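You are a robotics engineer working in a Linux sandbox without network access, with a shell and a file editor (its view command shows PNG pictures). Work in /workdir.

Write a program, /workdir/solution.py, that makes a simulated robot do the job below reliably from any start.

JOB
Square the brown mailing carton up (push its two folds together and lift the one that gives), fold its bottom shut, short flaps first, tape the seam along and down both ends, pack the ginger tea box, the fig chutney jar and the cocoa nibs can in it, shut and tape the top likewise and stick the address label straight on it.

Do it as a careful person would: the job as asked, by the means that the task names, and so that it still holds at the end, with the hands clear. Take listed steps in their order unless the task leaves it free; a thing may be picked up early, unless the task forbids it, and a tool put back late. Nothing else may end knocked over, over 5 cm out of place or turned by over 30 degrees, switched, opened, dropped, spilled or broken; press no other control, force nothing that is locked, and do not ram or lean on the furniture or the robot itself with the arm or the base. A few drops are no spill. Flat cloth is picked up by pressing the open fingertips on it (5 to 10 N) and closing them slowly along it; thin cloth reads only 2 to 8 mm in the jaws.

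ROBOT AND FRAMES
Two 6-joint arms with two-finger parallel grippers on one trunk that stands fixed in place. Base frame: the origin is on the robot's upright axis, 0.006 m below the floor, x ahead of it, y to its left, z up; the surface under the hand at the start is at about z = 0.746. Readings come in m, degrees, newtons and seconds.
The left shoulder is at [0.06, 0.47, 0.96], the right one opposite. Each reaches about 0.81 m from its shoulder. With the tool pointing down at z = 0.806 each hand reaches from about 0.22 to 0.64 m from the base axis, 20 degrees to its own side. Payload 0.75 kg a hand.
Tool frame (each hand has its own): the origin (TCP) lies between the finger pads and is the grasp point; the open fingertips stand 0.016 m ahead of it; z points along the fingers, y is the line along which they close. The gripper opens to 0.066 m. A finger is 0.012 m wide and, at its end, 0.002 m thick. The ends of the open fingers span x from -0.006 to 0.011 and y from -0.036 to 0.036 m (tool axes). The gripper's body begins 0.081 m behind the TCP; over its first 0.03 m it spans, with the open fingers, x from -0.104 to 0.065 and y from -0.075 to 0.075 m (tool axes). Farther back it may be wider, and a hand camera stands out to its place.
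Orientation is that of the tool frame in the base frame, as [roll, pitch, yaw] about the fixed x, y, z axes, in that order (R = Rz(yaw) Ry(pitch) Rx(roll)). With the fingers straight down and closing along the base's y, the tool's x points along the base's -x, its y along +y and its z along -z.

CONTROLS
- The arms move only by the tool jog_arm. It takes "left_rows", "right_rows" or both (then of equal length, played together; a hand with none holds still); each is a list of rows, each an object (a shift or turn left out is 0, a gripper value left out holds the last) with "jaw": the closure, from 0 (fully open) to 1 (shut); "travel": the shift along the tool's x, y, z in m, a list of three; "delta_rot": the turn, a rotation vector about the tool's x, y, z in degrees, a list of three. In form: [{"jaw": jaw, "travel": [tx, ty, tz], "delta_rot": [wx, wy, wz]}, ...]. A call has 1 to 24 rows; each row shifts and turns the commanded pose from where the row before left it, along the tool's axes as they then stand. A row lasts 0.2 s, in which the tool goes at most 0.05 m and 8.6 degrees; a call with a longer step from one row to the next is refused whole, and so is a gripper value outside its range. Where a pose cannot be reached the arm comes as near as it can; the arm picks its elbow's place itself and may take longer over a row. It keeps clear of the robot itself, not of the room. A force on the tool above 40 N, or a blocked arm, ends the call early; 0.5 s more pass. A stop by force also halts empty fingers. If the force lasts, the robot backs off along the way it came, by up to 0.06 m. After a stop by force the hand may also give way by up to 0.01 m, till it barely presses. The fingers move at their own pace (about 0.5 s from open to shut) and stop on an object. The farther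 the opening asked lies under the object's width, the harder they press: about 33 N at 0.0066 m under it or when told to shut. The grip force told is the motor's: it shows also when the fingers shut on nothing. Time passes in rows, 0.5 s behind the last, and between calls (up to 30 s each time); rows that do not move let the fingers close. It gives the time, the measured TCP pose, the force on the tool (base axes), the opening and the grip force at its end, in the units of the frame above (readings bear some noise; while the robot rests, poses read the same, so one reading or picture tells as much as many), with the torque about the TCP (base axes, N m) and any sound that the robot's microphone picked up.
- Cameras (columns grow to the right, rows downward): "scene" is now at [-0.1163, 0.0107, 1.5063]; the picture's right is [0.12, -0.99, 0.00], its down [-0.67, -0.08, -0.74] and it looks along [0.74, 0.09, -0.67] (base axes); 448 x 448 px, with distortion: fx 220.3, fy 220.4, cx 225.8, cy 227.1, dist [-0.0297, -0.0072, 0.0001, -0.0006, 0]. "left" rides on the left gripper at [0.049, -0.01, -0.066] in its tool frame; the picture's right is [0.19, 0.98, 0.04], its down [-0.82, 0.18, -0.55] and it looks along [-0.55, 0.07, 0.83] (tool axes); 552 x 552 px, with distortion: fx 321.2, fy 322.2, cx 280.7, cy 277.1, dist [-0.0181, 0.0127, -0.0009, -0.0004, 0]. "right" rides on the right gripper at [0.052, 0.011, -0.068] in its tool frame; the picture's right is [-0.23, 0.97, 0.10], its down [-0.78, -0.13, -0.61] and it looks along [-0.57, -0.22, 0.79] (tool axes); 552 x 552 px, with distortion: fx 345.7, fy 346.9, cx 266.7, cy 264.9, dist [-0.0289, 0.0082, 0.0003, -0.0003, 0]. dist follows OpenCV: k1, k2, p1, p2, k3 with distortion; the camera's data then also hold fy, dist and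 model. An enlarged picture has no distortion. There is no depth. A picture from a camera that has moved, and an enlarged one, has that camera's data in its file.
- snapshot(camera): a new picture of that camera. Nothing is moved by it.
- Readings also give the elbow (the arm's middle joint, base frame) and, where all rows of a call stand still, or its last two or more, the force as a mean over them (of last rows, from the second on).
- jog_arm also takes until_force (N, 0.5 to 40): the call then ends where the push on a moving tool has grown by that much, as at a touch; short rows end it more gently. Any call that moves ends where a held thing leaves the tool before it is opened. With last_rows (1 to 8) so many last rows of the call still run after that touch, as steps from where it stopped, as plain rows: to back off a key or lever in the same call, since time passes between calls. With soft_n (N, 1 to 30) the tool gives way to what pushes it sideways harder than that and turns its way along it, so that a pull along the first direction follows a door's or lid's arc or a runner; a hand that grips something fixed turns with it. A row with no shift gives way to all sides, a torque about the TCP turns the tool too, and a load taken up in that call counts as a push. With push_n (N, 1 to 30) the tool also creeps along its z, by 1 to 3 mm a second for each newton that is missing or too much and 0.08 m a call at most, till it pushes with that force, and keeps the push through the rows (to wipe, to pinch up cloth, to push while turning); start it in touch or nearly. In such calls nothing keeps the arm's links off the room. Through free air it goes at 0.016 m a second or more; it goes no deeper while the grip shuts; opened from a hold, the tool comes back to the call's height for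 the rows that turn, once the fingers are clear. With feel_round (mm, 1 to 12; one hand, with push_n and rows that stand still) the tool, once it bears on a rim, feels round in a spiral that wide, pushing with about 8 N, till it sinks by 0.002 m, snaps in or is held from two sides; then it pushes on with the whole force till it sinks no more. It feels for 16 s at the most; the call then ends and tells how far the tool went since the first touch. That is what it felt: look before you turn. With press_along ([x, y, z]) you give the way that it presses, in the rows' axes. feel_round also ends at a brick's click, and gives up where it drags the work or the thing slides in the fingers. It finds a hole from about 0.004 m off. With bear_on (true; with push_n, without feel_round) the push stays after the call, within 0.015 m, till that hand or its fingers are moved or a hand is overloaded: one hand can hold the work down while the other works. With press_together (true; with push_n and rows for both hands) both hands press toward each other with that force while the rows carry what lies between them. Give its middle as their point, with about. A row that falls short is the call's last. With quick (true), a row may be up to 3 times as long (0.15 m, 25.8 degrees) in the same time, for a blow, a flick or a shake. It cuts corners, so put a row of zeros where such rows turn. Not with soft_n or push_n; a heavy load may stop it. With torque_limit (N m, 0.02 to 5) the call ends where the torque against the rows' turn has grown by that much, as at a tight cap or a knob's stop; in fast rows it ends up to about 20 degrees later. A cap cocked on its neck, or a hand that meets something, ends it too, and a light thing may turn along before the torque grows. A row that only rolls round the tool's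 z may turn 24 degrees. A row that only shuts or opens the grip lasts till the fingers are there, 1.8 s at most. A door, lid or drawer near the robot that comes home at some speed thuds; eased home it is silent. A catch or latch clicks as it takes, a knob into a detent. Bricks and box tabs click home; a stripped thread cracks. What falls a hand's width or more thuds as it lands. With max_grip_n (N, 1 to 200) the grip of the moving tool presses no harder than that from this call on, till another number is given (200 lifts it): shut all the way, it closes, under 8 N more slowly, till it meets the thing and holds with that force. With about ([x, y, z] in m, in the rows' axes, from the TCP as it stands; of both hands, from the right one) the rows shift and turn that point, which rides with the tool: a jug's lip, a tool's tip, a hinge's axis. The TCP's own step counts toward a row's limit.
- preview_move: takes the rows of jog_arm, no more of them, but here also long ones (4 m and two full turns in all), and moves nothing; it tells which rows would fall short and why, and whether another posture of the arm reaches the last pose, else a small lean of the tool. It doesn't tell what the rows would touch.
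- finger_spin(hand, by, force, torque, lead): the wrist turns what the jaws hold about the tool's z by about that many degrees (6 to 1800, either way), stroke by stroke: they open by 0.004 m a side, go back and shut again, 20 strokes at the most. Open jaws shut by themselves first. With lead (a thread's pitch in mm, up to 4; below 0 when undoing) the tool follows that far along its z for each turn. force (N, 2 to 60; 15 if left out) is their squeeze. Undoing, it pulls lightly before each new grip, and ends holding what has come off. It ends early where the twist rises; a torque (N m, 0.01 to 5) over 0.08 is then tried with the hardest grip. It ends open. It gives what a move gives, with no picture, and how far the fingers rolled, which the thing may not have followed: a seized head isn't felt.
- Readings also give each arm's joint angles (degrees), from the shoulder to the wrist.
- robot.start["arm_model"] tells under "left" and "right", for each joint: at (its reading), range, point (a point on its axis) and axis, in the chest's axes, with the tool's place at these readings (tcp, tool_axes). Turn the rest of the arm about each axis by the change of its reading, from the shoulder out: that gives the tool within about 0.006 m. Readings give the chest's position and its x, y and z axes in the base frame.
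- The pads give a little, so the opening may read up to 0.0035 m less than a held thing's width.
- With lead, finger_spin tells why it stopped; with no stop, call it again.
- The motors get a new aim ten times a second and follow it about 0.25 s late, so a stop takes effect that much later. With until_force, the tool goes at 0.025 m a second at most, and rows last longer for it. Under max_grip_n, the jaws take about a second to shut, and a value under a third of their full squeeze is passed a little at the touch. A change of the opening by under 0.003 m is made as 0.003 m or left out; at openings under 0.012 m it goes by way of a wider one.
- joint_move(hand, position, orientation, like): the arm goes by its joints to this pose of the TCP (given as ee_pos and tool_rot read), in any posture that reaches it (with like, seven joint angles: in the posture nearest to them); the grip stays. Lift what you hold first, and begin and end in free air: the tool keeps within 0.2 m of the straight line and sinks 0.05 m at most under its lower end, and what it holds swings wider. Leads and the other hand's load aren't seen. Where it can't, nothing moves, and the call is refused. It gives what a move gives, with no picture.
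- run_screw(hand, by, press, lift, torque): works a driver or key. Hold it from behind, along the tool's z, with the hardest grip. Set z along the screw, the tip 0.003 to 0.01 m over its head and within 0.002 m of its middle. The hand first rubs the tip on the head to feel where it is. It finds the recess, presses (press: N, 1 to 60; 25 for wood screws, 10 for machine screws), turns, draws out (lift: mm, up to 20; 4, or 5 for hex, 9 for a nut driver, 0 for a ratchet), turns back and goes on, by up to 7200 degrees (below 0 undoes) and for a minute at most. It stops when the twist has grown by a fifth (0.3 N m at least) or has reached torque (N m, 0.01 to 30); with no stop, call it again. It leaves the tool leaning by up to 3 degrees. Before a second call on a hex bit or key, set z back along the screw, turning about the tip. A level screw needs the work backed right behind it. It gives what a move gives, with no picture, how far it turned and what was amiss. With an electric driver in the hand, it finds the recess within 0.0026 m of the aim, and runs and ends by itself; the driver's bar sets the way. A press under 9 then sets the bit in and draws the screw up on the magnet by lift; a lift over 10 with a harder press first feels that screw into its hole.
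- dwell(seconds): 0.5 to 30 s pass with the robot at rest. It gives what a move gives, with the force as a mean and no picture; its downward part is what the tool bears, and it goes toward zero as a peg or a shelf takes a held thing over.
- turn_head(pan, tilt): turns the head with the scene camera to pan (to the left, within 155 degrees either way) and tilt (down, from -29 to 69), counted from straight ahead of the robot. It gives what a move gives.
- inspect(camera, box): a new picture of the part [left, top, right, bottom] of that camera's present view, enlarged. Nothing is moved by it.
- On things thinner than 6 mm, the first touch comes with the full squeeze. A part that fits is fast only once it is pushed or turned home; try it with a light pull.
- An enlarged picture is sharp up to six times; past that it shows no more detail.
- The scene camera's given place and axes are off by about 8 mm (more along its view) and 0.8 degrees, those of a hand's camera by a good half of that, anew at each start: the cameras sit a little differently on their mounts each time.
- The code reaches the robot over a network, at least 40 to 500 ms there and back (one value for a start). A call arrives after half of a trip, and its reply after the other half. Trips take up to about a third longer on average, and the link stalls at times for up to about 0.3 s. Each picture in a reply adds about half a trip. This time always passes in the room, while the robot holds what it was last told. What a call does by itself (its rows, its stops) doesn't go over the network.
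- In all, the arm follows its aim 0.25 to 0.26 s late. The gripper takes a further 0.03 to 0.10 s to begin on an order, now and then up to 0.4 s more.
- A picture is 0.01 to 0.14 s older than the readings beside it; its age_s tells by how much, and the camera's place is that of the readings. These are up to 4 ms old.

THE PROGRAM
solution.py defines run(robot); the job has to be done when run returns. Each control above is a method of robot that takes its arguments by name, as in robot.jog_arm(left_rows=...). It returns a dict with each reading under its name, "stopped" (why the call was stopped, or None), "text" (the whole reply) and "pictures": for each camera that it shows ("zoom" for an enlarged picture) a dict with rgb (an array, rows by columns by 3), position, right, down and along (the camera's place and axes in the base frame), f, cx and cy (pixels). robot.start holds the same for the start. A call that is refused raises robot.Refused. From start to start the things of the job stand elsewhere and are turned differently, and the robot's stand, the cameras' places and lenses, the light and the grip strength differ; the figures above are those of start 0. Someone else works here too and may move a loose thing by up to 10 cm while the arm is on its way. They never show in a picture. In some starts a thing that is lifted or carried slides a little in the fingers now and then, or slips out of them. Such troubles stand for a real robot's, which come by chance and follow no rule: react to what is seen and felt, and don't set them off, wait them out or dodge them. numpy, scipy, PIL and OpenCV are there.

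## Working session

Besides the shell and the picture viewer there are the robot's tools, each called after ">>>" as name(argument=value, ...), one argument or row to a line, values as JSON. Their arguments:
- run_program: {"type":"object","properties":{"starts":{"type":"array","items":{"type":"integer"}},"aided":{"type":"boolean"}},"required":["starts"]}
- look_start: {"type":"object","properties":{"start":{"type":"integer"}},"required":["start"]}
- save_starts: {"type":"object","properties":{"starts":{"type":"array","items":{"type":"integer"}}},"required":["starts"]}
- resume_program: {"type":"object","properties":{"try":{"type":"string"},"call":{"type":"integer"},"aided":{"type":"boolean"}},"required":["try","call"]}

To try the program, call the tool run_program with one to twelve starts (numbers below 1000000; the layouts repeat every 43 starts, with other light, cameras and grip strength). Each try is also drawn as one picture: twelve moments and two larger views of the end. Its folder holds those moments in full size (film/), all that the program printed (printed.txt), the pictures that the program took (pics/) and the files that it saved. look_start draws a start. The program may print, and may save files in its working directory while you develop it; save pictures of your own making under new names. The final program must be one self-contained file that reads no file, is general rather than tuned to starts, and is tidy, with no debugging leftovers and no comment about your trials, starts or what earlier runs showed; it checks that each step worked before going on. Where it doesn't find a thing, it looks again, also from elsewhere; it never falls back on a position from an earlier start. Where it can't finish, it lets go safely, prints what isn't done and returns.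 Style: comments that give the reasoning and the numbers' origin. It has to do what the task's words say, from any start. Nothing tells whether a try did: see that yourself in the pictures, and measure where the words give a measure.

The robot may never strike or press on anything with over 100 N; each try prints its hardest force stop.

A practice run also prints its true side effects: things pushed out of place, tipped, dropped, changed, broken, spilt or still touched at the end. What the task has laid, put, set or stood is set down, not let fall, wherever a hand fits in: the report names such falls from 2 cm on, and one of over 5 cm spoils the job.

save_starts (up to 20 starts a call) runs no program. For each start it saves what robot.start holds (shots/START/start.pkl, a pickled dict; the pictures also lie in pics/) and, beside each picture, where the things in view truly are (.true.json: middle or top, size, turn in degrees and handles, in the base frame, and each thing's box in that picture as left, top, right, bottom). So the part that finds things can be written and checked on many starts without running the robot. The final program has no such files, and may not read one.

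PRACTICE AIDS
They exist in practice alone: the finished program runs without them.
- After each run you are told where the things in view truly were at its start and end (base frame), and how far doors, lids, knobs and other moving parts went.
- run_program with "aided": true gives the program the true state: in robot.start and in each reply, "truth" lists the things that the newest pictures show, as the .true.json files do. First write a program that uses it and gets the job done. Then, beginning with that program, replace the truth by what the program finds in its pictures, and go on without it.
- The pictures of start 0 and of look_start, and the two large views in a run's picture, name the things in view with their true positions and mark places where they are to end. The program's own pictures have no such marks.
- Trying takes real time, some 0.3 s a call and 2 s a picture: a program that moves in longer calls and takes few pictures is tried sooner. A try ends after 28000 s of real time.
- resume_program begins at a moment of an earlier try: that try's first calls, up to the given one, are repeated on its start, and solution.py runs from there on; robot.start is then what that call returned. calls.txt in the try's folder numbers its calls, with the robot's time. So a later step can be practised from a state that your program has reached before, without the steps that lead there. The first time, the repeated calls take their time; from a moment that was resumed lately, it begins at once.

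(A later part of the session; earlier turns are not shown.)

```bash
cd /workdir && ls && wc -l src/*.py dev/*.py tools/* && cat tools/mk.sh && cat dev/go.py && cat dev/dev.py
```

```text
__pycache__
dev
old
pics
runs
shots
solution.py
src
start0
study
tools
  138 src/1_geometry.py
  314 src/2_arms.py
  167 src/3_pictures.py
  162 src/4_things.py
  118 src/5_calibration.py
  141 src/6_scene.py
  196 src/7_ways.py
  133 src/8_plan.py
  245 src/9_job.py
   30 dev/collect.py
   54 dev/dev.py
   53 dev/go.py
   13 dev/sv.py
   67 tools/dry.py
   22 tools/lab.py
    3 tools/last.sh
   12 tools/mk.sh
   12 tools/mont.py
   22 tools/plans.py
 1902 total
#!/bin/bash
# mk.sh [dev script] [checkpoint]: builds solution.py; without arguments the final program
cd /workdir; python3 - "$@" <<'P'
import sys,glob,base64,zlib
s='\n\n'.join(open(f).read().strip('\n')+'\n' for f in sorted(glob.glob('src/*.py')))
if len(sys.argv)>1:
    s+=open('dev/dev.py').read()
    if len(sys.argv)>2: s+="\nSTATE=%r\n"%base64.b64encode(zlib.compress(open(sys.argv[2],'rb').read())).decode()
    s+=open(sys.argv[1]).read()
open('solution.py','w').write(s)
P
python3 -m py_compile solution.py

STEPS = 'survey make_room square_up stand_up fold take_gun start_tape end_tape lay_gun lay_down set_upright pack pack pack fold take_gun start_tape end_tape lay_gun'.split()
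FITS = []
def fp(p): return '(%.3f %.3f %.0f)' % (*p.p[:2], p.yaw)
def carton_truth(robot):
    T = robot.T; c = T['carton']; o = 'true tilt %s yaw %s ' % (c['tilt'], T['inside']['yaw'])
    if 'back wall' in T: o += 'mid %s front %s ' % (np.round((vec(*c['centre']) + T['back wall']['centre']) / 2, 3), c['centre'])
    return o + ' '.join('%s=%.0f' % (''.join(w[0] for w in k.split()), t['now']) for k, t in sorted(T.items()) if 'now' in t and t['n'] >= robot.n - 1)
def instrument(robot):
    look, fit, enter = Scene.look, Outline.fit, Job.enter
    def f(s, views):
        r = fit(s, views)
        if s.half[0] < .2 and robot.n > 60 and not _G.get('DRY'):
            for i, v in enumerate(views): cv2.imwrite('fit%03d_%d.jpg' % (robot.n, i), drawn(s, v)[..., ::-1]); v.__dict__.pop('edges', 0); v.__dict__.pop('tints', 0)
            FITS.append((robot.n, s.model, s.frame, {k: (m - h, m + h) for k, m, h in zip(s.names, s.middle, s.half)}, views, dict(robot.T)))
        return r
    def l(s, thing, frame, *a, **k):
        r = look(s, thing, frame, *a, **k)
        o = '  %d look %s%s q%.2f %s moved %s %s' % (robot.n, thing.name, '(hand)' * bool(k.get('arm')), r.quality, fp(r.pose), np.round(1000 * (r.pose.p - frame.p)[:2]), ' '.join('%s=%.3g' % (n, getattr(r, n)) for n in thing.sizes))
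        try:
            if thing.name == 'carton': o += '\n        ' + carton_truth(robot)
            else: p, y, z = truth_of(robot.T, thing.name); o += ' err %s %.0f %s' % (np.round(1000 * (r.pose.p - p)[:2]), wrapped(r.pose.yaw - y, 180) * bool(thing.turned), z or '')
        except KeyError: pass
        print(o); return r
    def e(s, arm, ways, width=None, touched=()):
        c = arm.choose(ways, BODY + s.scene.blocks(*touched), width=width); print('  %d enter %s %.3f #%d %s' % (robot.n, arm.side, c.margin, ways.index(c.way), np.round(c.path[0]))); return enter(s, arm, ways, width, touched)
    Scene.look, Outline.fit, Job.enter = l, f, e
    if _G.get('DRY'): dry_patch(robot)
def dry_patch(robot):
    jaws, hover = Rig.jaws, Job.hover; S = {}
    Scene.find = lambda s, thing, arm=None: None
    def h(s, arm, thing, g): S[arm] = getattr(thing.seen, 'width', .022); return hover(s, arm, thing, g)
    def j(s, arm, w, *a): return jaws(s, arm, S.pop(arm, w), *a)
    Job.hover, Rig.jaws = h, j
def run(robot):
    import traceback, zlib
    robot = Spy(robot); first = 0
    if 'STATE' in _G: job, robot.n, robot.T, first = loads(zlib.decompress(base64.b64decode(STATE)), robot)
    else: job = Job(robot)
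    if _G.get('DRY'):
        if not first:
            job.scene = loads(open('/tmp/scene%s.pkl' % robot._r.st, 'rb').read(), robot); job.rig = job.scene.rig; job.left, job.right = job.rig.arms; first = 1
        for a in job.rig.arms: robot._r.q[a.side] = a.motors; robot._r.cmd[a.side] = a.as_told(a.motors); robot._r.w[a.side] = a.width
    instrument(robot); Job.survey = lambda s: s.scene.survey()
    try:
        for k, name in list(enumerate(STEPS))[first:LAST + 1]:
            print('== %d %s n=%d t=%.0f' % (k, name, robot.n, robot.t)); getattr(job, name)()
            open('ck%02d_%d.pkl' % (k + 1, robot.n), 'wb').write(dumps((job, robot.n, robot.T, k + 1)))
        if 'extra' in _G: extra(job, robot)
    except Trouble as e: print('TROUBLE', e, [(f.name, f.lineno) for f in traceback.extract_tb(e.__traceback__)][1:])
    except Exception: print(traceback.format_exc())
    open('fits.pkl', 'wb').write(dumps(FITS)); pickle.dump(LOG, open('log.pkl', 'wb'))
LAST = 99

# ======================================================================== development only
import pickle, time, io, base64, sys, types
np.set_printoptions(precision=4, suppress=True, linewidth=170)
_G = globals()
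class _P(pickle.Pickler):
    def persistent_id(s, o):
        if isinstance(o, Spy): return ('robot',)
        if isinstance(o, (type, types.FunctionType)) and _G.get(o.__name__) is o and o.__module__ == Pose.__module__: return ('g', o.__name__)
def dumps(o):
    f = io.BytesIO(); _P(f, 4).dump(o); return f.getvalue()
def loads(b, robot=None):
    class U(pickle.Unpickler):
        def persistent_load(s, i): return robot if i[0] == 'robot' else _G[i[1]]
    return U(io.BytesIO(b)).load()
class Spy:
    """counts calls, keeps the truth"""
    def __init__(s, robot, n=0):
        s._r, s.n, s.start, s.Refused, s.T, s.t, s.last = robot, n, robot.start, robot.Refused, {}, 0, robot.start
        s.see(robot.start)
    def see(s, r):
        s.t = r.get('t', s.t)
        if 'left_ee_pos' in r: s.last = r
        for t in r.get('truth') or []: s.T[t['name'].replace('brown mailing ', '').replace('carton ', '')] = dict(t, n=s.n)
        for l in r['text'].split('\n'):
            if 'reach' in l or l and not l.startswith(('left', 'right', 'chest', 'head', 't:', 'taken', 'stops so')) and 'times; it has' not in l: print('   TXT', s.n, l[:160])
        return r
    def __getattr__(s, k):
        if k.startswith('__'): raise AttributeError(k)
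        def f(**kw):
            s.n += 1
            return s.see(getattr(s._r, k)(**kw))
        return f
LOG = []
_play = Rig.play
def _logged_play(s, paths, *a, **k):
    try: return _play(s, paths, *a, **k)
    finally:
        for arm in paths: LOG.append((s.robot.n, arm.side, arm.motors, arm.read, arm.slide, arm.push, arm.q - arm.offset, arm.weight, s.robot.last.get(arm.side + '_force')))
Rig.play = _logged_play
def drawn(o, view):
    im = view.rgb.copy(); m = view.hidden > 0; im[m] = im[m] * .75 + np.uint8([0, 0, 50]); px = view.project(o.corners(o.best, view.camera.p)[1])[0]
    for _, closed, a, b in o.lines:
        p = px[a:b + 1]; d = np.diff(p, axis=0)
        if not closed or (p[:-1, 1] * d[:, 0] - p[:-1, 0] * d[:, 1]).sum() > 0: cv2.polylines(im, [np.int32(np.clip(p, -2000, 2000) * 16)], False, (0, 255, 0), 1, cv2.LINE_AA, 4)
    return im
def truth_of(T, name):
    """true (place, yaw, sizes) of a thing as the models count them"""
    if name == 'carton':
        y = T['inside']['yaw']; return T['back wall']['centre'] - heading(y) * .1503, y, None
    if name == 'tape gun': t = T['red tape gun']; return t['centre'], t['yaw'], None
    if name == 'label feeder': t = T['address label']; return t['centre'] + .026 * heading(t['yaw'] + 90), t['yaw'], None
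    if name == 'leaflet': t = T['leaflet']; return t['centre'] - heading(t['yaw'] + 90) * .092, t['yaw'] + 90, None
    t = T[name]; return t['centre'], t['yaw'], t['size']
```

```bash
cd /workdir && cat src/1_geometry.py src/2_arms.py
```

```text
"""Squares up a flat mailing carton, shuts and tapes its bottom, packs three goods, shuts and
tapes its top and labels it.

Lengths are in m, angles in degrees and forces in N, in the base frame unless said otherwise.
Sizes of the robot come from its description and arm model; sizes of the carton, the tape gun
and the label feeder are those of the articles, measured in calibrated pictures.

From top to bottom: geometry, the arms, pictures, finding things, calibration, the hands' poses
for each step, choosing where to work, and the job.
"""
import functools
import itertools
from types import SimpleNamespace

import cv2
import numpy as np
from scipy.spatial.transform import Rotation


class Trouble(Exception):
    """A step cannot be done, or did not work."""


# ---------------------------------------------------------------------------------- geometry

X, Y, Z = np.eye(3)
ZERO = np.zeros(3)
norm = np.linalg.norm
ramp = np.interp


def vec(*values):
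    return np.array(values, float)


def unit(v):
    return v / (norm(v, axis=-1, keepdims=True) + 1e-12)


def sin(angle):
    return np.sin(np.radians(angle))


def cos(angle):
    return np.cos(np.radians(angle))


def atan2(y, x):
    return np.degrees(np.arctan2(y, x))


def wrapped(angle, period=360):
    return (angle + period / 2) % period - period / 2


def heading(yaw):
    return np.stack([cos(yaw), sin(yaw), 0 * cos(yaw)], -1)


def turn(axis, angle):
    """The rotation about the axis 'x', 'y' or 'z'; an array of angles gives an array of them."""
    k = 'xyz'.index(axis)
    i, j = (k + 1) % 3, (k + 2) % 3
    R = np.zeros(np.shape(angle) + (3, 3))
    R[..., k, k] = 1
    R[..., i, i] = R[..., j, j] = cos(angle)
    R[..., j, i] = sin(angle)
    R[..., i, j] = -R[..., j, i]
    return R


def twist(vector):
    return cv2.Rodrigues(np.radians(vector))[0]


def twist_of(R):
    return Rotation.from_matrix(R).as_rotvec(degrees=True)


def tool(yaw, tilt, spin=0):
    """The tool's axes with the fingers `tilt` off straight down, pointing towards `yaw`.
    Without `spin` the jaws close level and the hand's bulky side (-x) is the upper one."""
    return turn('z', yaw) @ turn('y', 180 - tilt) @ turn('z', spin)


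class Pose:
    """A place `p` with axes `R`; for a hand also the force `push` that it exerts there."""

    def __init__(self, p=ZERO, R=np.eye(3), push=ZERO):
        self.p, self.R, self.push = np.asarray(p, float), R, push

    def __matmul__(self, other):
        """Carries a pose, a list of them or points from this frame into its parent."""
        if isinstance(other, Pose):
            return Pose(self.p + self.R @ other.p, self.R @ other.R, self.R @ other.push)
        if isinstance(other, list):
            return [self @ item for item in other]
        return self.p + other @ self.R.T

    def inverse(self):
        return Pose(-self.R.T @ self.p, self.R.T)

    def shifted(self, by, push=ZERO):
        return Pose(self.p + by, self.R, push)

    def toward(self, other, shares):
        spin = twist_of(self.R.T @ other.R)
        return [Pose(self.p + (other.p - self.p) * s, self.R @ twist(spin * s),
                     self.push + (other.push - self.push) * s) for s in shares]

    @property
    def yaw(self):
        return atan2(self.R[1, 0], self.R[0, 0])


def standing(p, yaw):
    return Pose(p, turn('z', yaw))


def block(frame, low, high):
    """An obstacle between two corners given in `frame`: (pose of its middle, half sizes)."""
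    return frame @ Pose(np.add(low, high) / 2), np.subtract(high, low) / 2


def distance_to(blocks, points):
    """How far each point is from the nearest block; negative inside one."""
    least = np.full(points.shape[:-1], 1.0)
    for pose, half in blocks:
        out = np.abs((points - pose.p) @ pose.R) - half
        outside = np.sqrt((np.maximum(out, 0) ** 2).sum(-1))
        least = np.minimum(least, outside + np.minimum(out.max(-1), 0))
    return least


def lattice(*axes):
    return np.array(list(itertools.product(*axes)), float)


# -------------------------------------------------------------------------------------- arms

# The chain of the arm model: the upper arm is cranked, and the three wrist axes meet in a point.
UPPER_ARM, CRANK, FOREARM, HAND = .3058, 11.24, .3, .1998
JOINT_LOW = vec(-175, -104, 2, -175, -105, -175)
JOINT_HIGH = vec(175, 70, 160, 175, 126, 175)
# How the soft joints lag behind their motors' aim: stiffness (N m / rad), the angle that
# friction holds back, and the droop per m of lever of the arm's own weight.
STIFFNESS = vec(150, 265, 227, 78, 37, 10)
FRICTION = vec(.17, .82, .46, .27, .24, .2)
DROOP = vec(0, 2, 1.25, 5, 3, 0)

# The fingers end in an edge along the tool's x: its middle, and its corners on the hand's slim
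# and bulky sides.
TIP, HEEL, TOE = vec(.003, 0, .016), vec(.009, 0, .016), vec(-.003, 0, .016)
WIDE, AMPLE = .066, .02
NOTHING = np.zeros((0, 4))
# The hand as balls (x, y, z, radius): the rail, the camera, the housing on the bulky side with
# its bracket, the motor. Then one finger, with y counted outwards from its pad.
HAND_BALLS = np.array([(.002, y, -.086, .027) for y in (-.055, -.028, 0, .028, .055)] + [
    (.052, 0, -.08, .022), (-.09, 0, -.118, .035), (-.045, 0, -.12, .025),
    (0, 0, -.125, .036), (0, 0, -.165, .04), (0, 0, -.2, .045)])
FINGER_BALLS = np.array([(.003, .002, .011, .005), (.003, .005, -.004, .01),
                         (.003, .009, -.025, .016), (.002, .01, -.052, .026)])
# The robot's own plate, and the foot of each arm on it.
BODY = [block(Pose(), (-.2, -.61, .75), (.182, .61, .835))] + [
    block(Pose((.06, y, .8)), (-half, -half, 0), (half, half, height))
    for y in (.47, -.47) for half, height in ((.075, .12), (.055, .19))]


class Arm:
    """One arm: its kinematics, its bulk and what its motors were last told."""

    def __init__(self, side):
        self.side = side
        sign = 1 if side == 'left' else -1
        self.mirror = vec(-sign, 1, 1, -sign, 1, -sign)
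        self.told = Pose((.06, .47 * sign, .96))
        self.shoulder = self.told       # how the arm truly stands, from the calibration
        self.offset = np.zeros(6)       # true angles less the readings, likewise
        self.seat = Pose()              # how its camera sits, likewise
        self.read = np.zeros(6)         # the last readings
        self.motors = np.zeros(6)       # the angles that the motors aim at
        self.q = np.zeros(6)            # the true angles that this is meant to give
        self.slide = np.zeros(6)        # which way each joint last moved, -1 to 1
        self.push = ZERO
        self.width = WIDE               # the jaws' opening as read
        self.hold()

    def hold(self, balls=NOTHING, weight=0, middle=ZERO, point=TIP):
        """Notes what the hand carries (tool frame) and the point with which it then pushes."""
        self.load, self.weight, self.middle, self.point = balls, weight, middle, point

    def links(self, q):
        """Elbow, wrist, the tool's axes and the six joint axes, for one posture or many."""
        waist = self.shoulder.R @ turn('z', q[..., 0])
        elbow = self.shoulder.p + waist @ turn('y', q[..., 1] + CRANK) @ Z * UPPER_ARM
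        fore = waist @ turn('y', q[..., 1] + q[..., 2]) @ turn('z', q[..., 3])
        R = fore @ turn('y', q[..., 4]) @ turn('z', q[..., 5])
        axes = np.stack([waist @ Z, waist @ Y, waist @ Y, fore @ Z, fore @ Y, R @ Z], -2)
        return elbow, elbow + fore @ Z * FOREARM, R, axes

    def pose_at(self, q):
        _, wrist, R, _ = self.links(q)
        return Pose(wrist + R @ Z * HAND, R)

    @property
    def aim(self):
        """Where the hand is meant to be."""
        return self.pose_at(self.q).shifted(ZERO, self.push)

    @property
    def pose(self):
        """Where the hand is."""
        return self.pose_at(self.read + self.offset)

    def as_told(self, q):
        """The pose that the robot itself takes these angles to give."""
        return self.told @ self.shoulder.inverse() @ self.pose_at(q)

    def camera(self, told, read):
        """Where the hand's camera truly was, from its told place at these readings."""
        return self.pose_at(read + self.offset) @ self.as_told(read).inverse() @ told @ self.seat

    def travel_left(self, q):
        motors = q - self.offset
        return np.minimum(motors - JOINT_LOW, JOINT_HIGH - motors).min(-1)

    def solve(self, poses, bend):
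        """The postures along a way, elbow up and with the wrist bent to the side `bend` (1 or -1).
        With them, how far the way keeps from a stretched arm, a joint's end and a straight wrist
        (where two joints whirl), on the scale of a clearance: 2 mm for a degree."""
        R = self.shoulder.R.T @ np.array([pose.R for pose in poses])
        x, y, z = (self.shoulder.inverse() @ np.array([pose.p for pose in poses]) - R[..., 2] * HAND).T
        span = np.sqrt(x * x + y * y + z * z)
        slope, waist = atan2(np.hypot(x, y), z), atan2(y, x)
        upper, lower = (np.degrees(np.arccos(np.clip((a * a + span * span - b * b) / (2 * a * span), -1, 1)))
                        for a, b in ((UPPER_ARM, FOREARM), (FOREARM, UPPER_ARM)))
        W = turn('y', -slope - lower) @ turn('z', -waist) @ R
        q = np.column_stack([waist, slope - upper - CRANK, upper + lower + CRANK,
                             atan2(bend * W[:, 1, 2], bend * W[:, 0, 2]),
                             bend * atan2(np.hypot(W[:, 0, 2], W[:, 1, 2]), W[:, 2, 2]),
                             atan2(bend * W[:, 2, 1], -bend * W[:, 2, 0])])
        leap = np.abs(np.diff(q, axis=0)).max(initial=0)
        angle = min(self.travel_left(q).min() - 2, np.abs(q[:, 4]).min() - 4, 130 - leap)
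        return q, min(.002 * angle, .595 - span.max())

    def balls(self, q, width=None, load=None):
        """Middles and radii of the balls round the load, fingers, hand, forearm and upper arm."""
        elbow, wrist, R, _ = self.links(np.atleast_2d(q))
        finger = FINGER_BALLS + vec(0, (self.width if width is None else width) / 2, 0, 0)
        hand = np.vstack([self.load if load is None else load,
                          finger, finger * vec(1, -1, 1, 1), HAND_BALLS])
        along = np.linspace(.2, 1, 5)[:, None]
        middles = [wrist[:, None] + (hand[:, :3] + Z * HAND) @ R.transpose(0, 2, 1),
                   wrist[:, None] + (elbow - wrist)[:, None] * along,
                   elbow[:, None] + (self.shoulder.p - elbow)[:, None] * along[:3]]
        return np.concatenate(middles, 1), np.r_[hand[:, 3], np.full(8, .045)]

    def clearance(self, q, blocks, other=None, **bulk):
        """For each posture, the gap to the blocks, to the other arm and to its own links."""
        middles, radii = self.balls(q, **bulk)
        # The last eleven balls are the wrist and the links: four adjoin the hand, and one the foot.
        gap = (distance_to(blocks, middles) - radii)[:, :-1].min(1)
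        pairs = [(middles[:, :-11], radii[:-11], middles[:, -7:], radii[-7:] - .01)]
        if other:
            pairs.append((middles, radii, *other.balls(other.q)))
        for a, ra, b, rb in pairs:
            apart = np.sqrt(((a[:, :, None] - b[:, None]) ** 2).sum(-1)) - ra[:, None] - rb
            gap = np.minimum(gap, apart.min((1, 2)))
        return gap

    def choose(self, ways, blocks, other=None, enough=AMPLE, **bulk):
        """Of several ways (lists of poses) the first with enough to spare in reach and room, or else
        the one with the most: its margin, the way and its postures."""
        best = None
        for way in ways:
            options = [self.solve(way, bend) for bend in (1, -1)]
            for path, margin in sorted(options, key=lambda option: np.abs(option[0][0] - self.q).max()):
                if best is None or margin > best.margin:
                    margin = min(margin, self.clearance(path, blocks, other, **bulk).min(), AMPLE)
                    if best is None or margin > best.margin:
                        best = SimpleNamespace(margin=margin, way=way, path=path)
            if best.margin >= enough:
                break
        return best

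    def lag(self, q, push):
        """By how much the joints rest short of their motors' aim."""
        elbow, wrist, R, axes = self.links(q)
        origins = np.array([self.shoulder.p, self.shoulder.p, elbow, wrist, wrist, wrist])
        torque = sum((np.cross(axes, wrist + R @ (Z * HAND + point) - origins) @ force)
                     for point, force in ((self.point, push), (self.middle, Z * self.weight)))
        lever = (np.outer([1.6, 1.6, 0, 0, 0, 0], elbow - self.shoulder.p)
                 + np.outer([1.2, 1.2, 1.2, 0, 0, 0], wrist - elbow) + R @ Z * .05)
        return (np.degrees(torque / STIFFNESS) + DROOP * (np.cross(axes, lever) @ Z)
                + FRICTION * self.slide)

    def lead(self, q, push):
        """Notes the next posture and gives the motors' aim that makes up for the joints' lag."""
        # Friction takes its full value within a fifth of its own angle of travel.
        self.slide = np.clip(self.slide + 5 * (q - self.q) / FRICTION, -1, 1)
        self.q, self.push = q, push
        return q - self.offset + self.lag(q, push)

    def row(self, motors):
        """The jog_arm row that takes the commanded pose on to these angles."""
        step = self.pose_at(self.motors).inverse() @ self.pose_at(motors)
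        self.motors = motors
        return {'travel': step.p.tolist(), 'delta_rot': twist_of(step.R).tolist()}

    def rows_between(self, a, b):
        """How many rows a step takes, a little under jog_arm's 0.05 m and 8.6 degrees each."""
        step = self.pose_at(a).inverse() @ self.pose_at(b)
        return max(norm(step.p) / .045, norm(twist_of(step.R)) / 7.8, np.abs(b - a).max() / 9)

    def restart(self):
        """After a stop, the robot commands the pose that it has measured."""
        self.motors, self.q = self.read, self.read + self.offset
        self.slide, self.push = np.zeros(6), ZERO


class Rig:
    """Moves the two arms."""

    def __init__(self, robot):
        self.robot = robot
        self.arms = self.left, self.right = Arm('left'), Arm('right')
        self.sounds = ''
        self.dice = np.random.default_rng(0)
        self.note(robot.start)
        for arm in self.arms:
            arm.restart()

    def other(self, arm):
        return self.right if arm is self.left else self.left

    def note(self, reply):
        for arm in self.arms:
            if arm.side + '_joint angles' in reply:
                arm.read = np.delete(reply[arm.side + '_joint angles'], 2) * arm.mirror
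                arm.width = reply[arm.side + '_grip_width']
        self.sounds += ''.join(line for line in reply['text'].splitlines() if 'heard' in line)
        return reply

    def call(self, control, **arguments):
        try:
            return self.note(getattr(self.robot, control)(**arguments))
        except self.robot.Refused as refusal:
            raise Trouble(f'{control} was refused: {refusal}') from None

    def anchor(self, arm):
        """Rows are relative; a joint_move on the spot makes the commanded pose a known one."""
        arm.restart()
        arm.motors = arm.lead(arm.q, ZERO)
        pose = arm.as_told(arm.motors)
        self.call('joint_move', hand=arm.side, position=pose.p.tolist(),
                  orientation=Rotation.from_matrix(pose.R).as_euler('xyz', degrees=True).tolist(),
                  like=np.insert(arm.motors * arm.mirror, 2, 0).tolist())

    def play(self, paths, width=None, **options):
        """Plays {arm: [(posture, push), ...]} together, an entry a row where the limits allow."""
        rows = {arm: [] for arm in paths}
        for entries in zip(*paths.values()):
            legs = [(arm, arm.motors, arm.lead(*entry)) for arm, entry in zip(paths, entries)]
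            parts = 1 + int(max(arm.rows_between(a, b) for arm, a, b in legs))
            for arm, a, b in legs:
                rows[arm] += [arm.row(a + (b - a) * (k + 1) / parts) for k in range(parts)]
        if width is not None:
            for arm in paths:
                rows[arm][0]['jaw'] = float(np.clip(1 - width / WIDE, 0, 1))
        for first in range(0, max(map(len, rows.values())), 24):
            reply = self.call('jog_arm', **options,
                              **{arm.side + '_rows': rows[arm][first:first + 24] for arm in paths})
            if reply['stopped']:
                for arm in paths:
                    arm.restart()
                raise Trouble(f'a move was stopped: {reply["stopped"]}')
            if 'out of reach' in reply['text']:
                for arm in paths:
                    self.anchor(arm)
                raise Trouble('a move was out of reach')

    def trace(self, ways, step=.02, width=None):
        """Takes {arm: [pose, ...]} along straight lines, in step; `step` is the way per row."""
        lines = {arm: [arm.aim] for arm in ways}
        for poses in zip(*ways.values()):
            legs = [(lines[arm][-1], pose) for arm, pose in zip(ways, poses)]
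            # A turn counts like the way of a point 0.15 m out; a push grows by 3 N a row at most.
            count = 1 + int(max(max(norm(b.p - a.p) / step, norm(b.push - a.push) / 3,
                                    norm(twist_of(a.R.T @ b.R)) / min(6, 380 * step))
                                for a, b in legs))
            for arm, (a, b) in zip(ways, legs):
                lines[arm] += a.toward(b, np.arange(1, count + 1) / count)
        paths = {}
        for arm, line in lines.items():
            path, margin = arm.solve(line, np.sign(arm.q[4]))
            if margin < -.006:
                raise Trouble(f'the {arm.side} arm cannot reach along its way')
            paths[arm] = [(q, pose.push) for q, pose in zip(path, line)][1:]
        self.play(paths, width)

    def go(self, arm, *poses, **how):
        self.trace({arm: poses}, **how)

    def both(self, pairs, **how):
        self.trace(dict(zip(self.arms, zip(*pairs))), **how)

    def jaws(self, arm, width, force=200):
        self.play({arm: [(arm.q, arm.push)]}, width, max_grip_n=force)

    def route(self, arm, goal, blocks):
        """A clear path by the joints: straight, or else by way of one raised posture near each end."""
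        def line(a, b):
            return np.linspace(a, b, 2 + int(np.abs((b - a) * vec(2, 2, 2, 1, 1, 1)).max() / 5))

        def gaps(path):
            return arm.clearance(path, blocks, self.other(arm))

        # Keep 2.5 cm off everything; near an end that is closer, no closer than that end.
        ends = np.array([arm.q, goal])
        end_gaps = gaps(ends) - .003

        def clear(a, b):
            path = line(a, b)
            from_ends = np.abs(path[:, None] - ends).max(-1)
            return (gaps(path) > np.minimum(.025, (end_gaps + .0007 * from_ends).min(1))).all()

        if clear(*ends):
            return list(ends)
        exits = [[end] for end in ends]
        for spread in (6, 12, 20, 30, 45):
            for end, found in zip(ends, exits):
                for _ in range(10):
                    via = end + spread * (self.dice.normal(size=6) * vec(1, .5, .7, 1, 1, 1)
                                          - vec(0, 1, 0, 0, 0, 0))
                    if arm.travel_left(via) > 5 and via[2] > 25 and via[1] > -50 and clear(end, via):
                        found.append(via)
            ways = sorted(([arm.q, a, b, goal] for a, b in itertools.product(*exits)),
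                          key=lambda way: norm(np.diff(way, axis=0), axis=1).sum())
            for way in ways[:20] + ways[20::1 + len(ways) // 40]:
                if clear(way[1], way[2]):
                    return way
        raise Trouble(f'the {arm.side} arm finds no clear way')

    def travel(self, arm, goal, blocks, width=None):
        """Takes the arm to a posture through free air, easing in and out; slower with a load."""
        corners = self.route(arm, goal, blocks)
        fine = np.vstack([np.linspace(a, b, 8) for a, b in zip(corners, corners[1:])])
        length = np.cumsum([0] + [arm.rows_between(a, b) for a, b in zip(fine, fine[1:])])
        time = np.linspace(0, 1, 3 + int(length[-1] * (2.2 if len(arm.load) else 1.4)))[1:]
        done = (time - np.sin(2 * np.pi * time) / 20) * length[-1]
        path = np.column_stack([ramp(done, length, joint) for joint in fine.T])
        self.play({arm: [(q, ZERO) for q in path]}, width)
```

```bash
cd /workdir && cat src/3_pictures.py src/4_things.py
```

```text
# ---------------------------------------------------------------------------------- pictures

# Light and colour cast vary so much that the table can have the hue of the tea box or of the
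# jar's lid. So things are found by their outlines, and a colour only has to be plausible:
# these are generous ranges of green / red, blue / green and brightness.
COLOURS = {'red': ((0, .55, 60), (.6, 1.5, 255)), 'yellow': ((.72, 0, 100), (1.15, .7, 255)),
           'pale': ((.78, .78, 100), (1.25, 1.3, 255)), 'dark': ((.65, .65, 0), (2, 2, 130))}
DIRECTIONS = 12


class View:
    """An undistorted picture and its camera, whose axes are right, down and along the view."""

    def __init__(self, picture):
        axes = np.column_stack([picture[name] for name in ('right', 'down', 'along')])
        self.camera = Pose(picture['position'], Rotation.from_matrix(axes).as_matrix())
        self.rgb, self.focal = picture['rgb'], picture['f']
        self.centre = vec(picture['cx'], picture['cy'])
        self.hidden = np.pad(np.zeros(np.subtract(self.rgb.shape[:2], 2), np.uint8), 1, constant_values=1)

    def project(self, points):
        local = (points - self.camera.p) @ self.camera.R
        return self.centre + self.focal * local[..., :2] / np.maximum(local[..., 2:], .01)

    def scale(self, points):
        """Pixels per metre."""
        return self.focal / np.maximum((points - self.camera.p) @ self.camera.R[:, 2], .01)

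    def index(self, pixels):
        rows, columns = self.hidden.shape
        return (np.clip(pixels[..., 1] + .5, 0, rows - 1).astype(int),
                np.clip(pixels[..., 0] + .5, 0, columns - 1).astype(int))

    def hide(self, blocks=(), middles=(), radii=()):
        """Marks what blocks and balls cover: there, a missing edge says nothing."""
        for pose, half in blocks:
            corners = self.project(pose @ (lattice(*[(-1, 1)] * 3) * half))
            cv2.fillConvexPoly(self.hidden, cv2.convexHull(np.int32(corners)), 1)
        for middle, radius in zip(middles, radii):
            size = int(radius * self.scale(middle))
            if size < .6 * self.focal:      # a larger one is beside or behind a hand's own camera
                cv2.circle(self.hidden, np.int32(self.project(middle)), size, 1, -1)

    def tints(self):
        red, green, blue = cv2.split(cv2.blur(np.float32(self.rgb), (5, 5)) + 1)
        return np.dstack([green / red, blue / green, np.maximum(red, blue)])

    def likeness(self, colour, pixels):
        """From 0 to 1, how well the pixels pass for one of COLOURS."""
        at = self.index(pixels)
        beyond = (self.tints[at] - np.clip(self.tints[at], *COLOURS[colour])) / (.1, .12, 30)
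        return np.where(self.hidden[at], .7, np.exp(-(beyond ** 2).sum(-1)))

    def edges(self):
        """For each direction and pixel, how far off the nearest faint and the nearest clear edge
        of that direction lie. Hue counts double, as shadows and glints have none."""
        lab = cv2.cvtColor(np.float32(self.rgb) / 255, cv2.COLOR_RGB2Lab) * np.float32([1, 2, 1.5])
        lab = cv2.GaussianBlur(lab, (0, 0), 1)
        across, down = (cv2.Sobel(lab, -1, *order) for order in ((1, 0), (0, 1)))
        a, b = (cv2.GaussianBlur(part.sum(2), (0, 0), 1.5)
                for part in (2 * across * down, across ** 2 - down ** 2))
        direction = np.degrees(np.arctan2(a, b)) / 2 + 90
        found = [cv2.Canny(np.int16(10 * across), np.int16(10 * down), limit, 1.5 * limit, L2gradient=True)
                 for limit in (70, 200)]
        return np.array([np.dstack([cv2.distanceTransform(np.uint8((edge == 0) | (abs(wrapped(direction - angle, 180)) > 17)),
                                                          cv2.DIST_L2, 3) for edge in found])
                         for angle in np.arange(DIRECTIONS) * 180 / DIRECTIONS]).clip(0, 1000)


class Outline:
    """Fits a model to pictures.

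    A model is a function of its sizes that gives lines (colour or None, corners). A closed line
    is a face, and counts only from the side from which it runs anticlockwise. The model stands
    in `frame`, moved by x, y and yaw; `ranges` gives each of these and each size to be found,
    as (least, most) or as one number for either way. Without a yaw, the thing is round and
    its model is turned towards each camera.
    """

    def __init__(self, model, frame, **ranges):
        self.model, self.frame, self.names = model, frame, list(ranges)
        low, high = np.transpose([span if np.ndim(span) else (-span, span) for span in ranges.values()])
        self.middle, self.half = (low + high) / 2, (high - low) / 2
        self.dice = np.random.default_rng(0)
        lines, self.extent = self.corners(self.dice.uniform(-1, 1, (100, len(low))), ZERO)
        ends = np.cumsum([len(line) for _, line in lines])
        self.lines = [(colour, line[0] is line[-1], end - len(line), end - 1)
                      for (colour, line), end in zip(lines, ends)]
        # Some 150 samples, spread evenly along the lines.
        lengths = norm(np.diff(self.extent, axis=1), axis=2).mean(0)
        lengths[ends[:-1] - 1] = 0
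        counts = np.ceil(130 * lengths / lengths.sum()).astype(int)
        self.sides = np.repeat(np.arange(len(counts)), counts)
        self.shares = np.concatenate([(np.arange(n) + .5) / n for n in counts if n])[:, None]

    def values(self, guesses):
        """Guesses run from -1 to 1 over each range."""
        return dict(zip(self.names, (self.middle + self.half * guesses).T))

    def corners(self, guesses, eye):
        sizes = self.values(guesses)
        away = (self.frame.p - eye) @ self.frame.R
        x, y, yaw = (np.reshape(sizes.pop(name, unset), (-1, 1))
                     for name, unset in (('x', 0), ('y', 0), ('yaw', atan2(away[1], away[0]))))
        lines = self.model(**sizes)
        local = np.empty((3, len(guesses), sum(len(line) for _, line in lines)))
        for k, corner in enumerate(corner for _, line in lines for corner in line):
            local[0, :, k], local[1, :, k], local[2, :, k] = corner
        u, v, w = local
        return lines, self.frame @ np.dstack([x + u * cos(yaw) - v * sin(yaw),
                                              y + u * sin(yaw) + v * cos(yaw), w])

    def score(self, view, guesses, slack, unseen):
        """For each guess, the share of its outline that lies within about `slack` of an edge,
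        less for wrong colours. Hidden parts count as poor, with the weight `unseen`."""
        pixels = view.project(self.corners(guesses, view.camera.p)[1])
        steps = np.diff(pixels, axis=1)
        weight, colours = np.ones(steps.shape[:2]), []
        for colour, closed, first, last in self.lines:
            points, runs = pixels[:, first:last], steps[:, first:last]
            if closed:
                area = (points[..., 1] * runs[..., 0] - points[..., 0] * runs[..., 1]).sum(1)
                weight[area < 0, first:last] = 0
            if colour:
                inside = .75 * points + .25 * points.mean(1, keepdims=True)
                colours.append(view.likeness(colour, inside[:, ::1 + (last - first) // 8]).mean(1))
        direction = np.rint(atan2(steps[..., 1], steps[..., 0]) * DIRECTIONS / 180).astype(int) % DIRECTIONS
        at = view.index(pixels[:, self.sides] + steps[:, self.sides] * self.shares)
        off = view.edges[(direction[:, self.sides], *at)] / np.float32(max(1.5, slack * view.scale(self.frame.p)))
        near, hidden = 1 / (1 + off ** 2), view.hidden[at]
        weight = weight[:, self.sides] * np.where(hidden, unseen, 1) + 1e-9
        share = (np.where(hidden, .3, (near[..., 0] + near[..., 1]) / 2) * weight).sum(1) / weight.sum(1)
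        return share - .4 * (1 - np.mean(colours or [1], 0))

    def fit(self, views):
        """Strews guesses over the ranges, then lets the best of them climb while the slack
        shrinks. Gives the pose, the sizes and the quality (0 to 1) of the winner."""
        def scores(guesses, slack, unseen=.5):
            return np.mean([self.score(view, guesses, slack, unseen) for view in views], 0)

        n = len(self.names)
        seen = np.hstack([view.project(self.corners(np.eye(n + 1, n) / 100, view.camera.p)[1])
                          / view.scale(self.frame.p) for view in views])
        moves = 100 * (seen[:-1] - seen[-1]).reshape(n, -1)

        def strides(slack):
            """Changes of a guess that move the outline by about the slack."""
            return np.linalg.cholesky(np.linalg.inv(moves @ moves.T / seen.shape[1] / slack ** 2 + np.eye(n)))

        slack = max(.006, norm(self.extent[0].std(0)) / 8)
        count = int(np.clip(np.prod(1.5 / np.diag(strides(slack))), 1000, 40000))
        guesses = self.dice.uniform(-1, 1, (count, n))
        marks = np.concatenate([scores(guesses[k:k + 1000], slack) for k in range(0, count, 1000)])
        for slack, keep in zip(np.geomspace(slack, .0004, 30), np.geomspace(80, 4, 30).astype(int)):
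            shape = (keep, 10 + 500 // keep, n)
            jumps = .6 * self.dice.standard_t(2, shape) * self.dice.integers(0, 2, shape)
            jumps[:, 0] = 0
            tries = np.clip(guesses[np.argsort(-marks)[:keep], None] + jumps @ strides(slack).T, -1, 1)
            marks = scores(tries.reshape(-1, n), slack).reshape(shape[:2])
            guesses, marks = tries[np.arange(keep), marks.argmax(1)], marks.max(1)
        self.best = guesses[[marks.argmax()]]
        sizes = self.values(self.best[0])
        x, y, yaw = (sizes.pop(name, 0) for name in ('x', 'y', 'yaw'))
        return SimpleNamespace(pose=self.frame @ standing((x, y, 0), yaw), **sizes,
                               quality=scores(self.best, .0025, unseen=.15)[0])
# -------------------------------------------------------------------------------- the things

# The carton. Its frame lies on the table under its middle, with x along the long walls, from
# the left hand to the right one, and y away from the robot. While it is flat or lies open on
# its side, that is the middle of the long wall that it rests on.
LENGTH, WIDTH, WALL, FLAP, CARD = .2208, .1503, .101, .075, .0035
END, SIDE, TUBE = LENGTH / 2, WIDTH / 2, WALL / 2 + FLAP
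# Its rim, the height of the upper short flaps' creases, when it stands on its open top flaps
# and when it stands on its shut bottom. The long flaps' creases lie one thickness higher.
BOTTOM_UP, UPRIGHT = TUBE + WALL / 2 - CARD, WALL
# The tape gun, lying on its side: x from the handle to the nose, z up from the tape's middle.
GUN_HALF = .029
ROLL, ROLL_RADIUS = vec(.04, .0095, 0), .053
ROLLER, ROLLER_RADIUS = vec(.1415, -.0505, 0), .012
HANDLE = vec(-.042, -.017, -.006)       # where it is gripped, close behind the roll
# The label lies on the feeder's top and juts out at its -y side.
FEEDER_TOP, LABEL_WIDTH, LABEL_LENGTH, LABEL_EDGE = .075, .076, .114, -.083


def face(*corners, colour=None):
    return colour, [*corners, corners[0]]


def line(*corners):
    return None, corners


def rectangle(x0, x1, y0, y1, z):
    return [(x0, y0, z), (x1, y0, z), (x1, y1, z), (x0, y1, z)]


def circle(x, y, z, radius, angles=range(0, 360, 20)):
    return [(x + radius * cos(angle), y + radius * sin(angle), z) for angle in angles]


def walls(x0, x1, y0, y1, z0, z1):
    low, high = rectangle(x0, x1, y0, y1, z0), rectangle(x0, x1, y0, y1, z1)
    return [face(low[k - 1], low[k], high[k], high[k - 1]) for k in range(4)]


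def cuboid(x0, x1, y0, y1, z0, z1, colour=None):
    return [face(*rectangle(x0, x1, y0, y1, z1), colour=colour), *walls(x0, x1, y0, y1, z0, z1)]


def flat_carton():
    """The upper layer: a short wall and a long one, with slots between their flaps."""
    crease, short = WIDTH - END, TUBE - CARD
    return [line(*[(x, y * side, z) for x, y, z in corners]) for side in (1, -1) for corners in (
        [(-END, 0, .007), (-END, WALL / 2, .007), (CARD - END, WALL / 2, .008), (CARD - END, short, .008),
         (crease - CARD, short, .013), (crease - CARD, WALL / 2, .013)],
        [(crease + CARD, WALL / 2, .013), (crease + CARD, TUBE, .013), (END + WIDTH - CARD, TUBE, .013),
         (END + WIDTH - CARD, WALL / 2, .013), (END + WIDTH, WALL / 2, .013), (END + WIDTH, 0, .013)])]


def lying_carton(skew, near):
    """On a long wall, with the short walls raised to the angle `skew`; its near end is at y = near."""
    shift, top = WIDTH * cos(skew), WIDTH * sin(skew) + CARD
    left, right = shift - END, shift + END
    return [line((left, near, top), (-END, near, 0), (END, near, 0), (right, near, top)),
            face(*rectangle(left, right, near, TUBE, top)),
            face((-END, near, 0), (left, near, top), (left, TUBE, top), (-END, TUBE, 0))]


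def standing_carton(rim, skew=90, **folds):
    """`folds` tells by how much each of the upper flaps in view is folded in."""
    def flap(angle, out, half, height, yaw):
        tip = out - FLAP * sin(angle), height + FLAP * cos(angle)
        return line(*[(x * cos(yaw) - y * sin(yaw), x * sin(yaw) + y * cos(yaw), z) for y, x, z in (
            (-half, out, height), (-half, *tip), (half, *tip), (half, out, height))])

    short, long = (END, SIDE - CARD, rim), (SIDE, END - CARD, rim + CARD)
    creases = {'left': (*short, 180), 'right': (*short, 0), 'near': (*long, -90), 'far': (*long, 90)}
    lines = [line((-END, SIDE, rim), (-END, SIDE, 0), (-END, -SIDE, 0), (END, -SIDE, 0), (END, -SIDE, rim)),
             line((-END, -SIDE, 0), (-END, -SIDE, rim)),
             *[flap(angle, *creases[name]) for name, angle in folds.items()]]
    return [line(*[(x + y * cos(skew), y, z) for x, y, z in corners]) for _, corners in lines]


def tape_gun():
    return [face(*circle(*ROLL[:2], .025, ROLL_RADIUS)),
            face(*circle(*ROLL[:2], .025, .037), colour='red'),
            # The small roller tells most about the turn when the handle is hidden: it counts twice.
            *[face(*circle(*ROLLER[:2], GUN_HALF, ROLLER_RADIUS), colour='dark')] * 2,
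            *cuboid(-.1535, -.022, -.028, -.006, -.02, .012)]


def feeder(edge=LABEL_EDGE):
    return [*cuboid(-.059, .059, -.05, .0565, 0, FEEDER_TOP, 'dark'),
            *[face(*rectangle(-LABEL_WIDTH / 2, LABEL_WIDTH / 2, edge, edge + LABEL_LENGTH, FEEDER_TOP),
                   colour='pale')] * 2]


def leaflet():
    return [face((0, .212, 0), (0, -.212, 0), (.151, -.212, .263), (.151, .212, .263), colour='pale')]


def tea_box(length, width, height):
    return cuboid(-length / 2, length / 2, -width / 2, width / 2, 0, height, 'red')


def round_body(radius, height):
    """The sides and the rounded foot of an upright cylinder, seen from its -x side."""
    return line((0, radius, height), *circle(0, 0, .0045, radius, range(90, 271, 20)), (0, -radius, height))


def jar(width, height):
    return [face(*circle(0, 0, height, .42 * width), colour='yellow'), round_body(width / 2, .65 * height)]


def can(width, height):
    return [face(*circle(0, 0, height, width / 2), colour='pale'), round_body(width / 2, height)]


class Thing:
    """Something on the table: its model, the room that it takes (a function of what was seen),
    how far it may be turned (None if it is round), the ranges of its sizes, and how it was last
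    seen or is expected."""

    def __init__(self, name, model, room, pose, turned, **sizes):
        self.name, self.model, self.room, self.turned, self.sizes = name, model, room, turned, sizes
        self.seen = SimpleNamespace(pose=pose, **{size: np.mean(span) for size, span in sizes.items()})

    @property
    def pose(self):
        return self.seen.pose

    def blocks(self, pose=None):
        return [((pose or self.pose) @ middle, half) for middle, half in self.room(self.seen)]


def flat_room(_):
    return [block(Pose(), (-END, -TUBE, 0), (END + WIDTH, TUBE, .013))]


def lying_room(seen):
    shift = WIDTH * cos(seen.skew)
    return [block(Pose(), (min(shift, 0) - END, seen.near, 0), (max(shift, 0) + END, TUBE, WIDTH + CARD))]


def standing_room(seen):
    top = seen.rim + 2 * CARD + FLAP * cos(min(seen.near, seen.far))
    return [block(Pose(), (-END, -SIDE, 0), (END, SIDE, top))]


def gun_room(_):
    return [block(Pose(), (-.154, -.03, -.029), (-.01, .03, .013)),
            block(Pose(), (-.014, -.045, -.029), (.094, .063, .029)),
            block(Pose(), (.09, -.063, -.029), (.154, 0, .029))]


def feeder_room(_):
    return [block(Pose(), (-.06, -.052, 0), (.06, .058, FEEDER_TOP)),
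            block(Pose(), (-.04, LABEL_EDGE, .07), (.04, 0, FEEDER_TOP))]


def leaflet_room(_):
    return [block(Pose(R=turn('y', 30)), (0, -.212, 0), (.15, .212, .305))]


def goods_room(seen):
    length = getattr(seen, 'length', seen.width)
    return [block(Pose(), (-length / 2, -seen.width / 2, 0), (length / 2, seen.width / 2, seen.height))]
```

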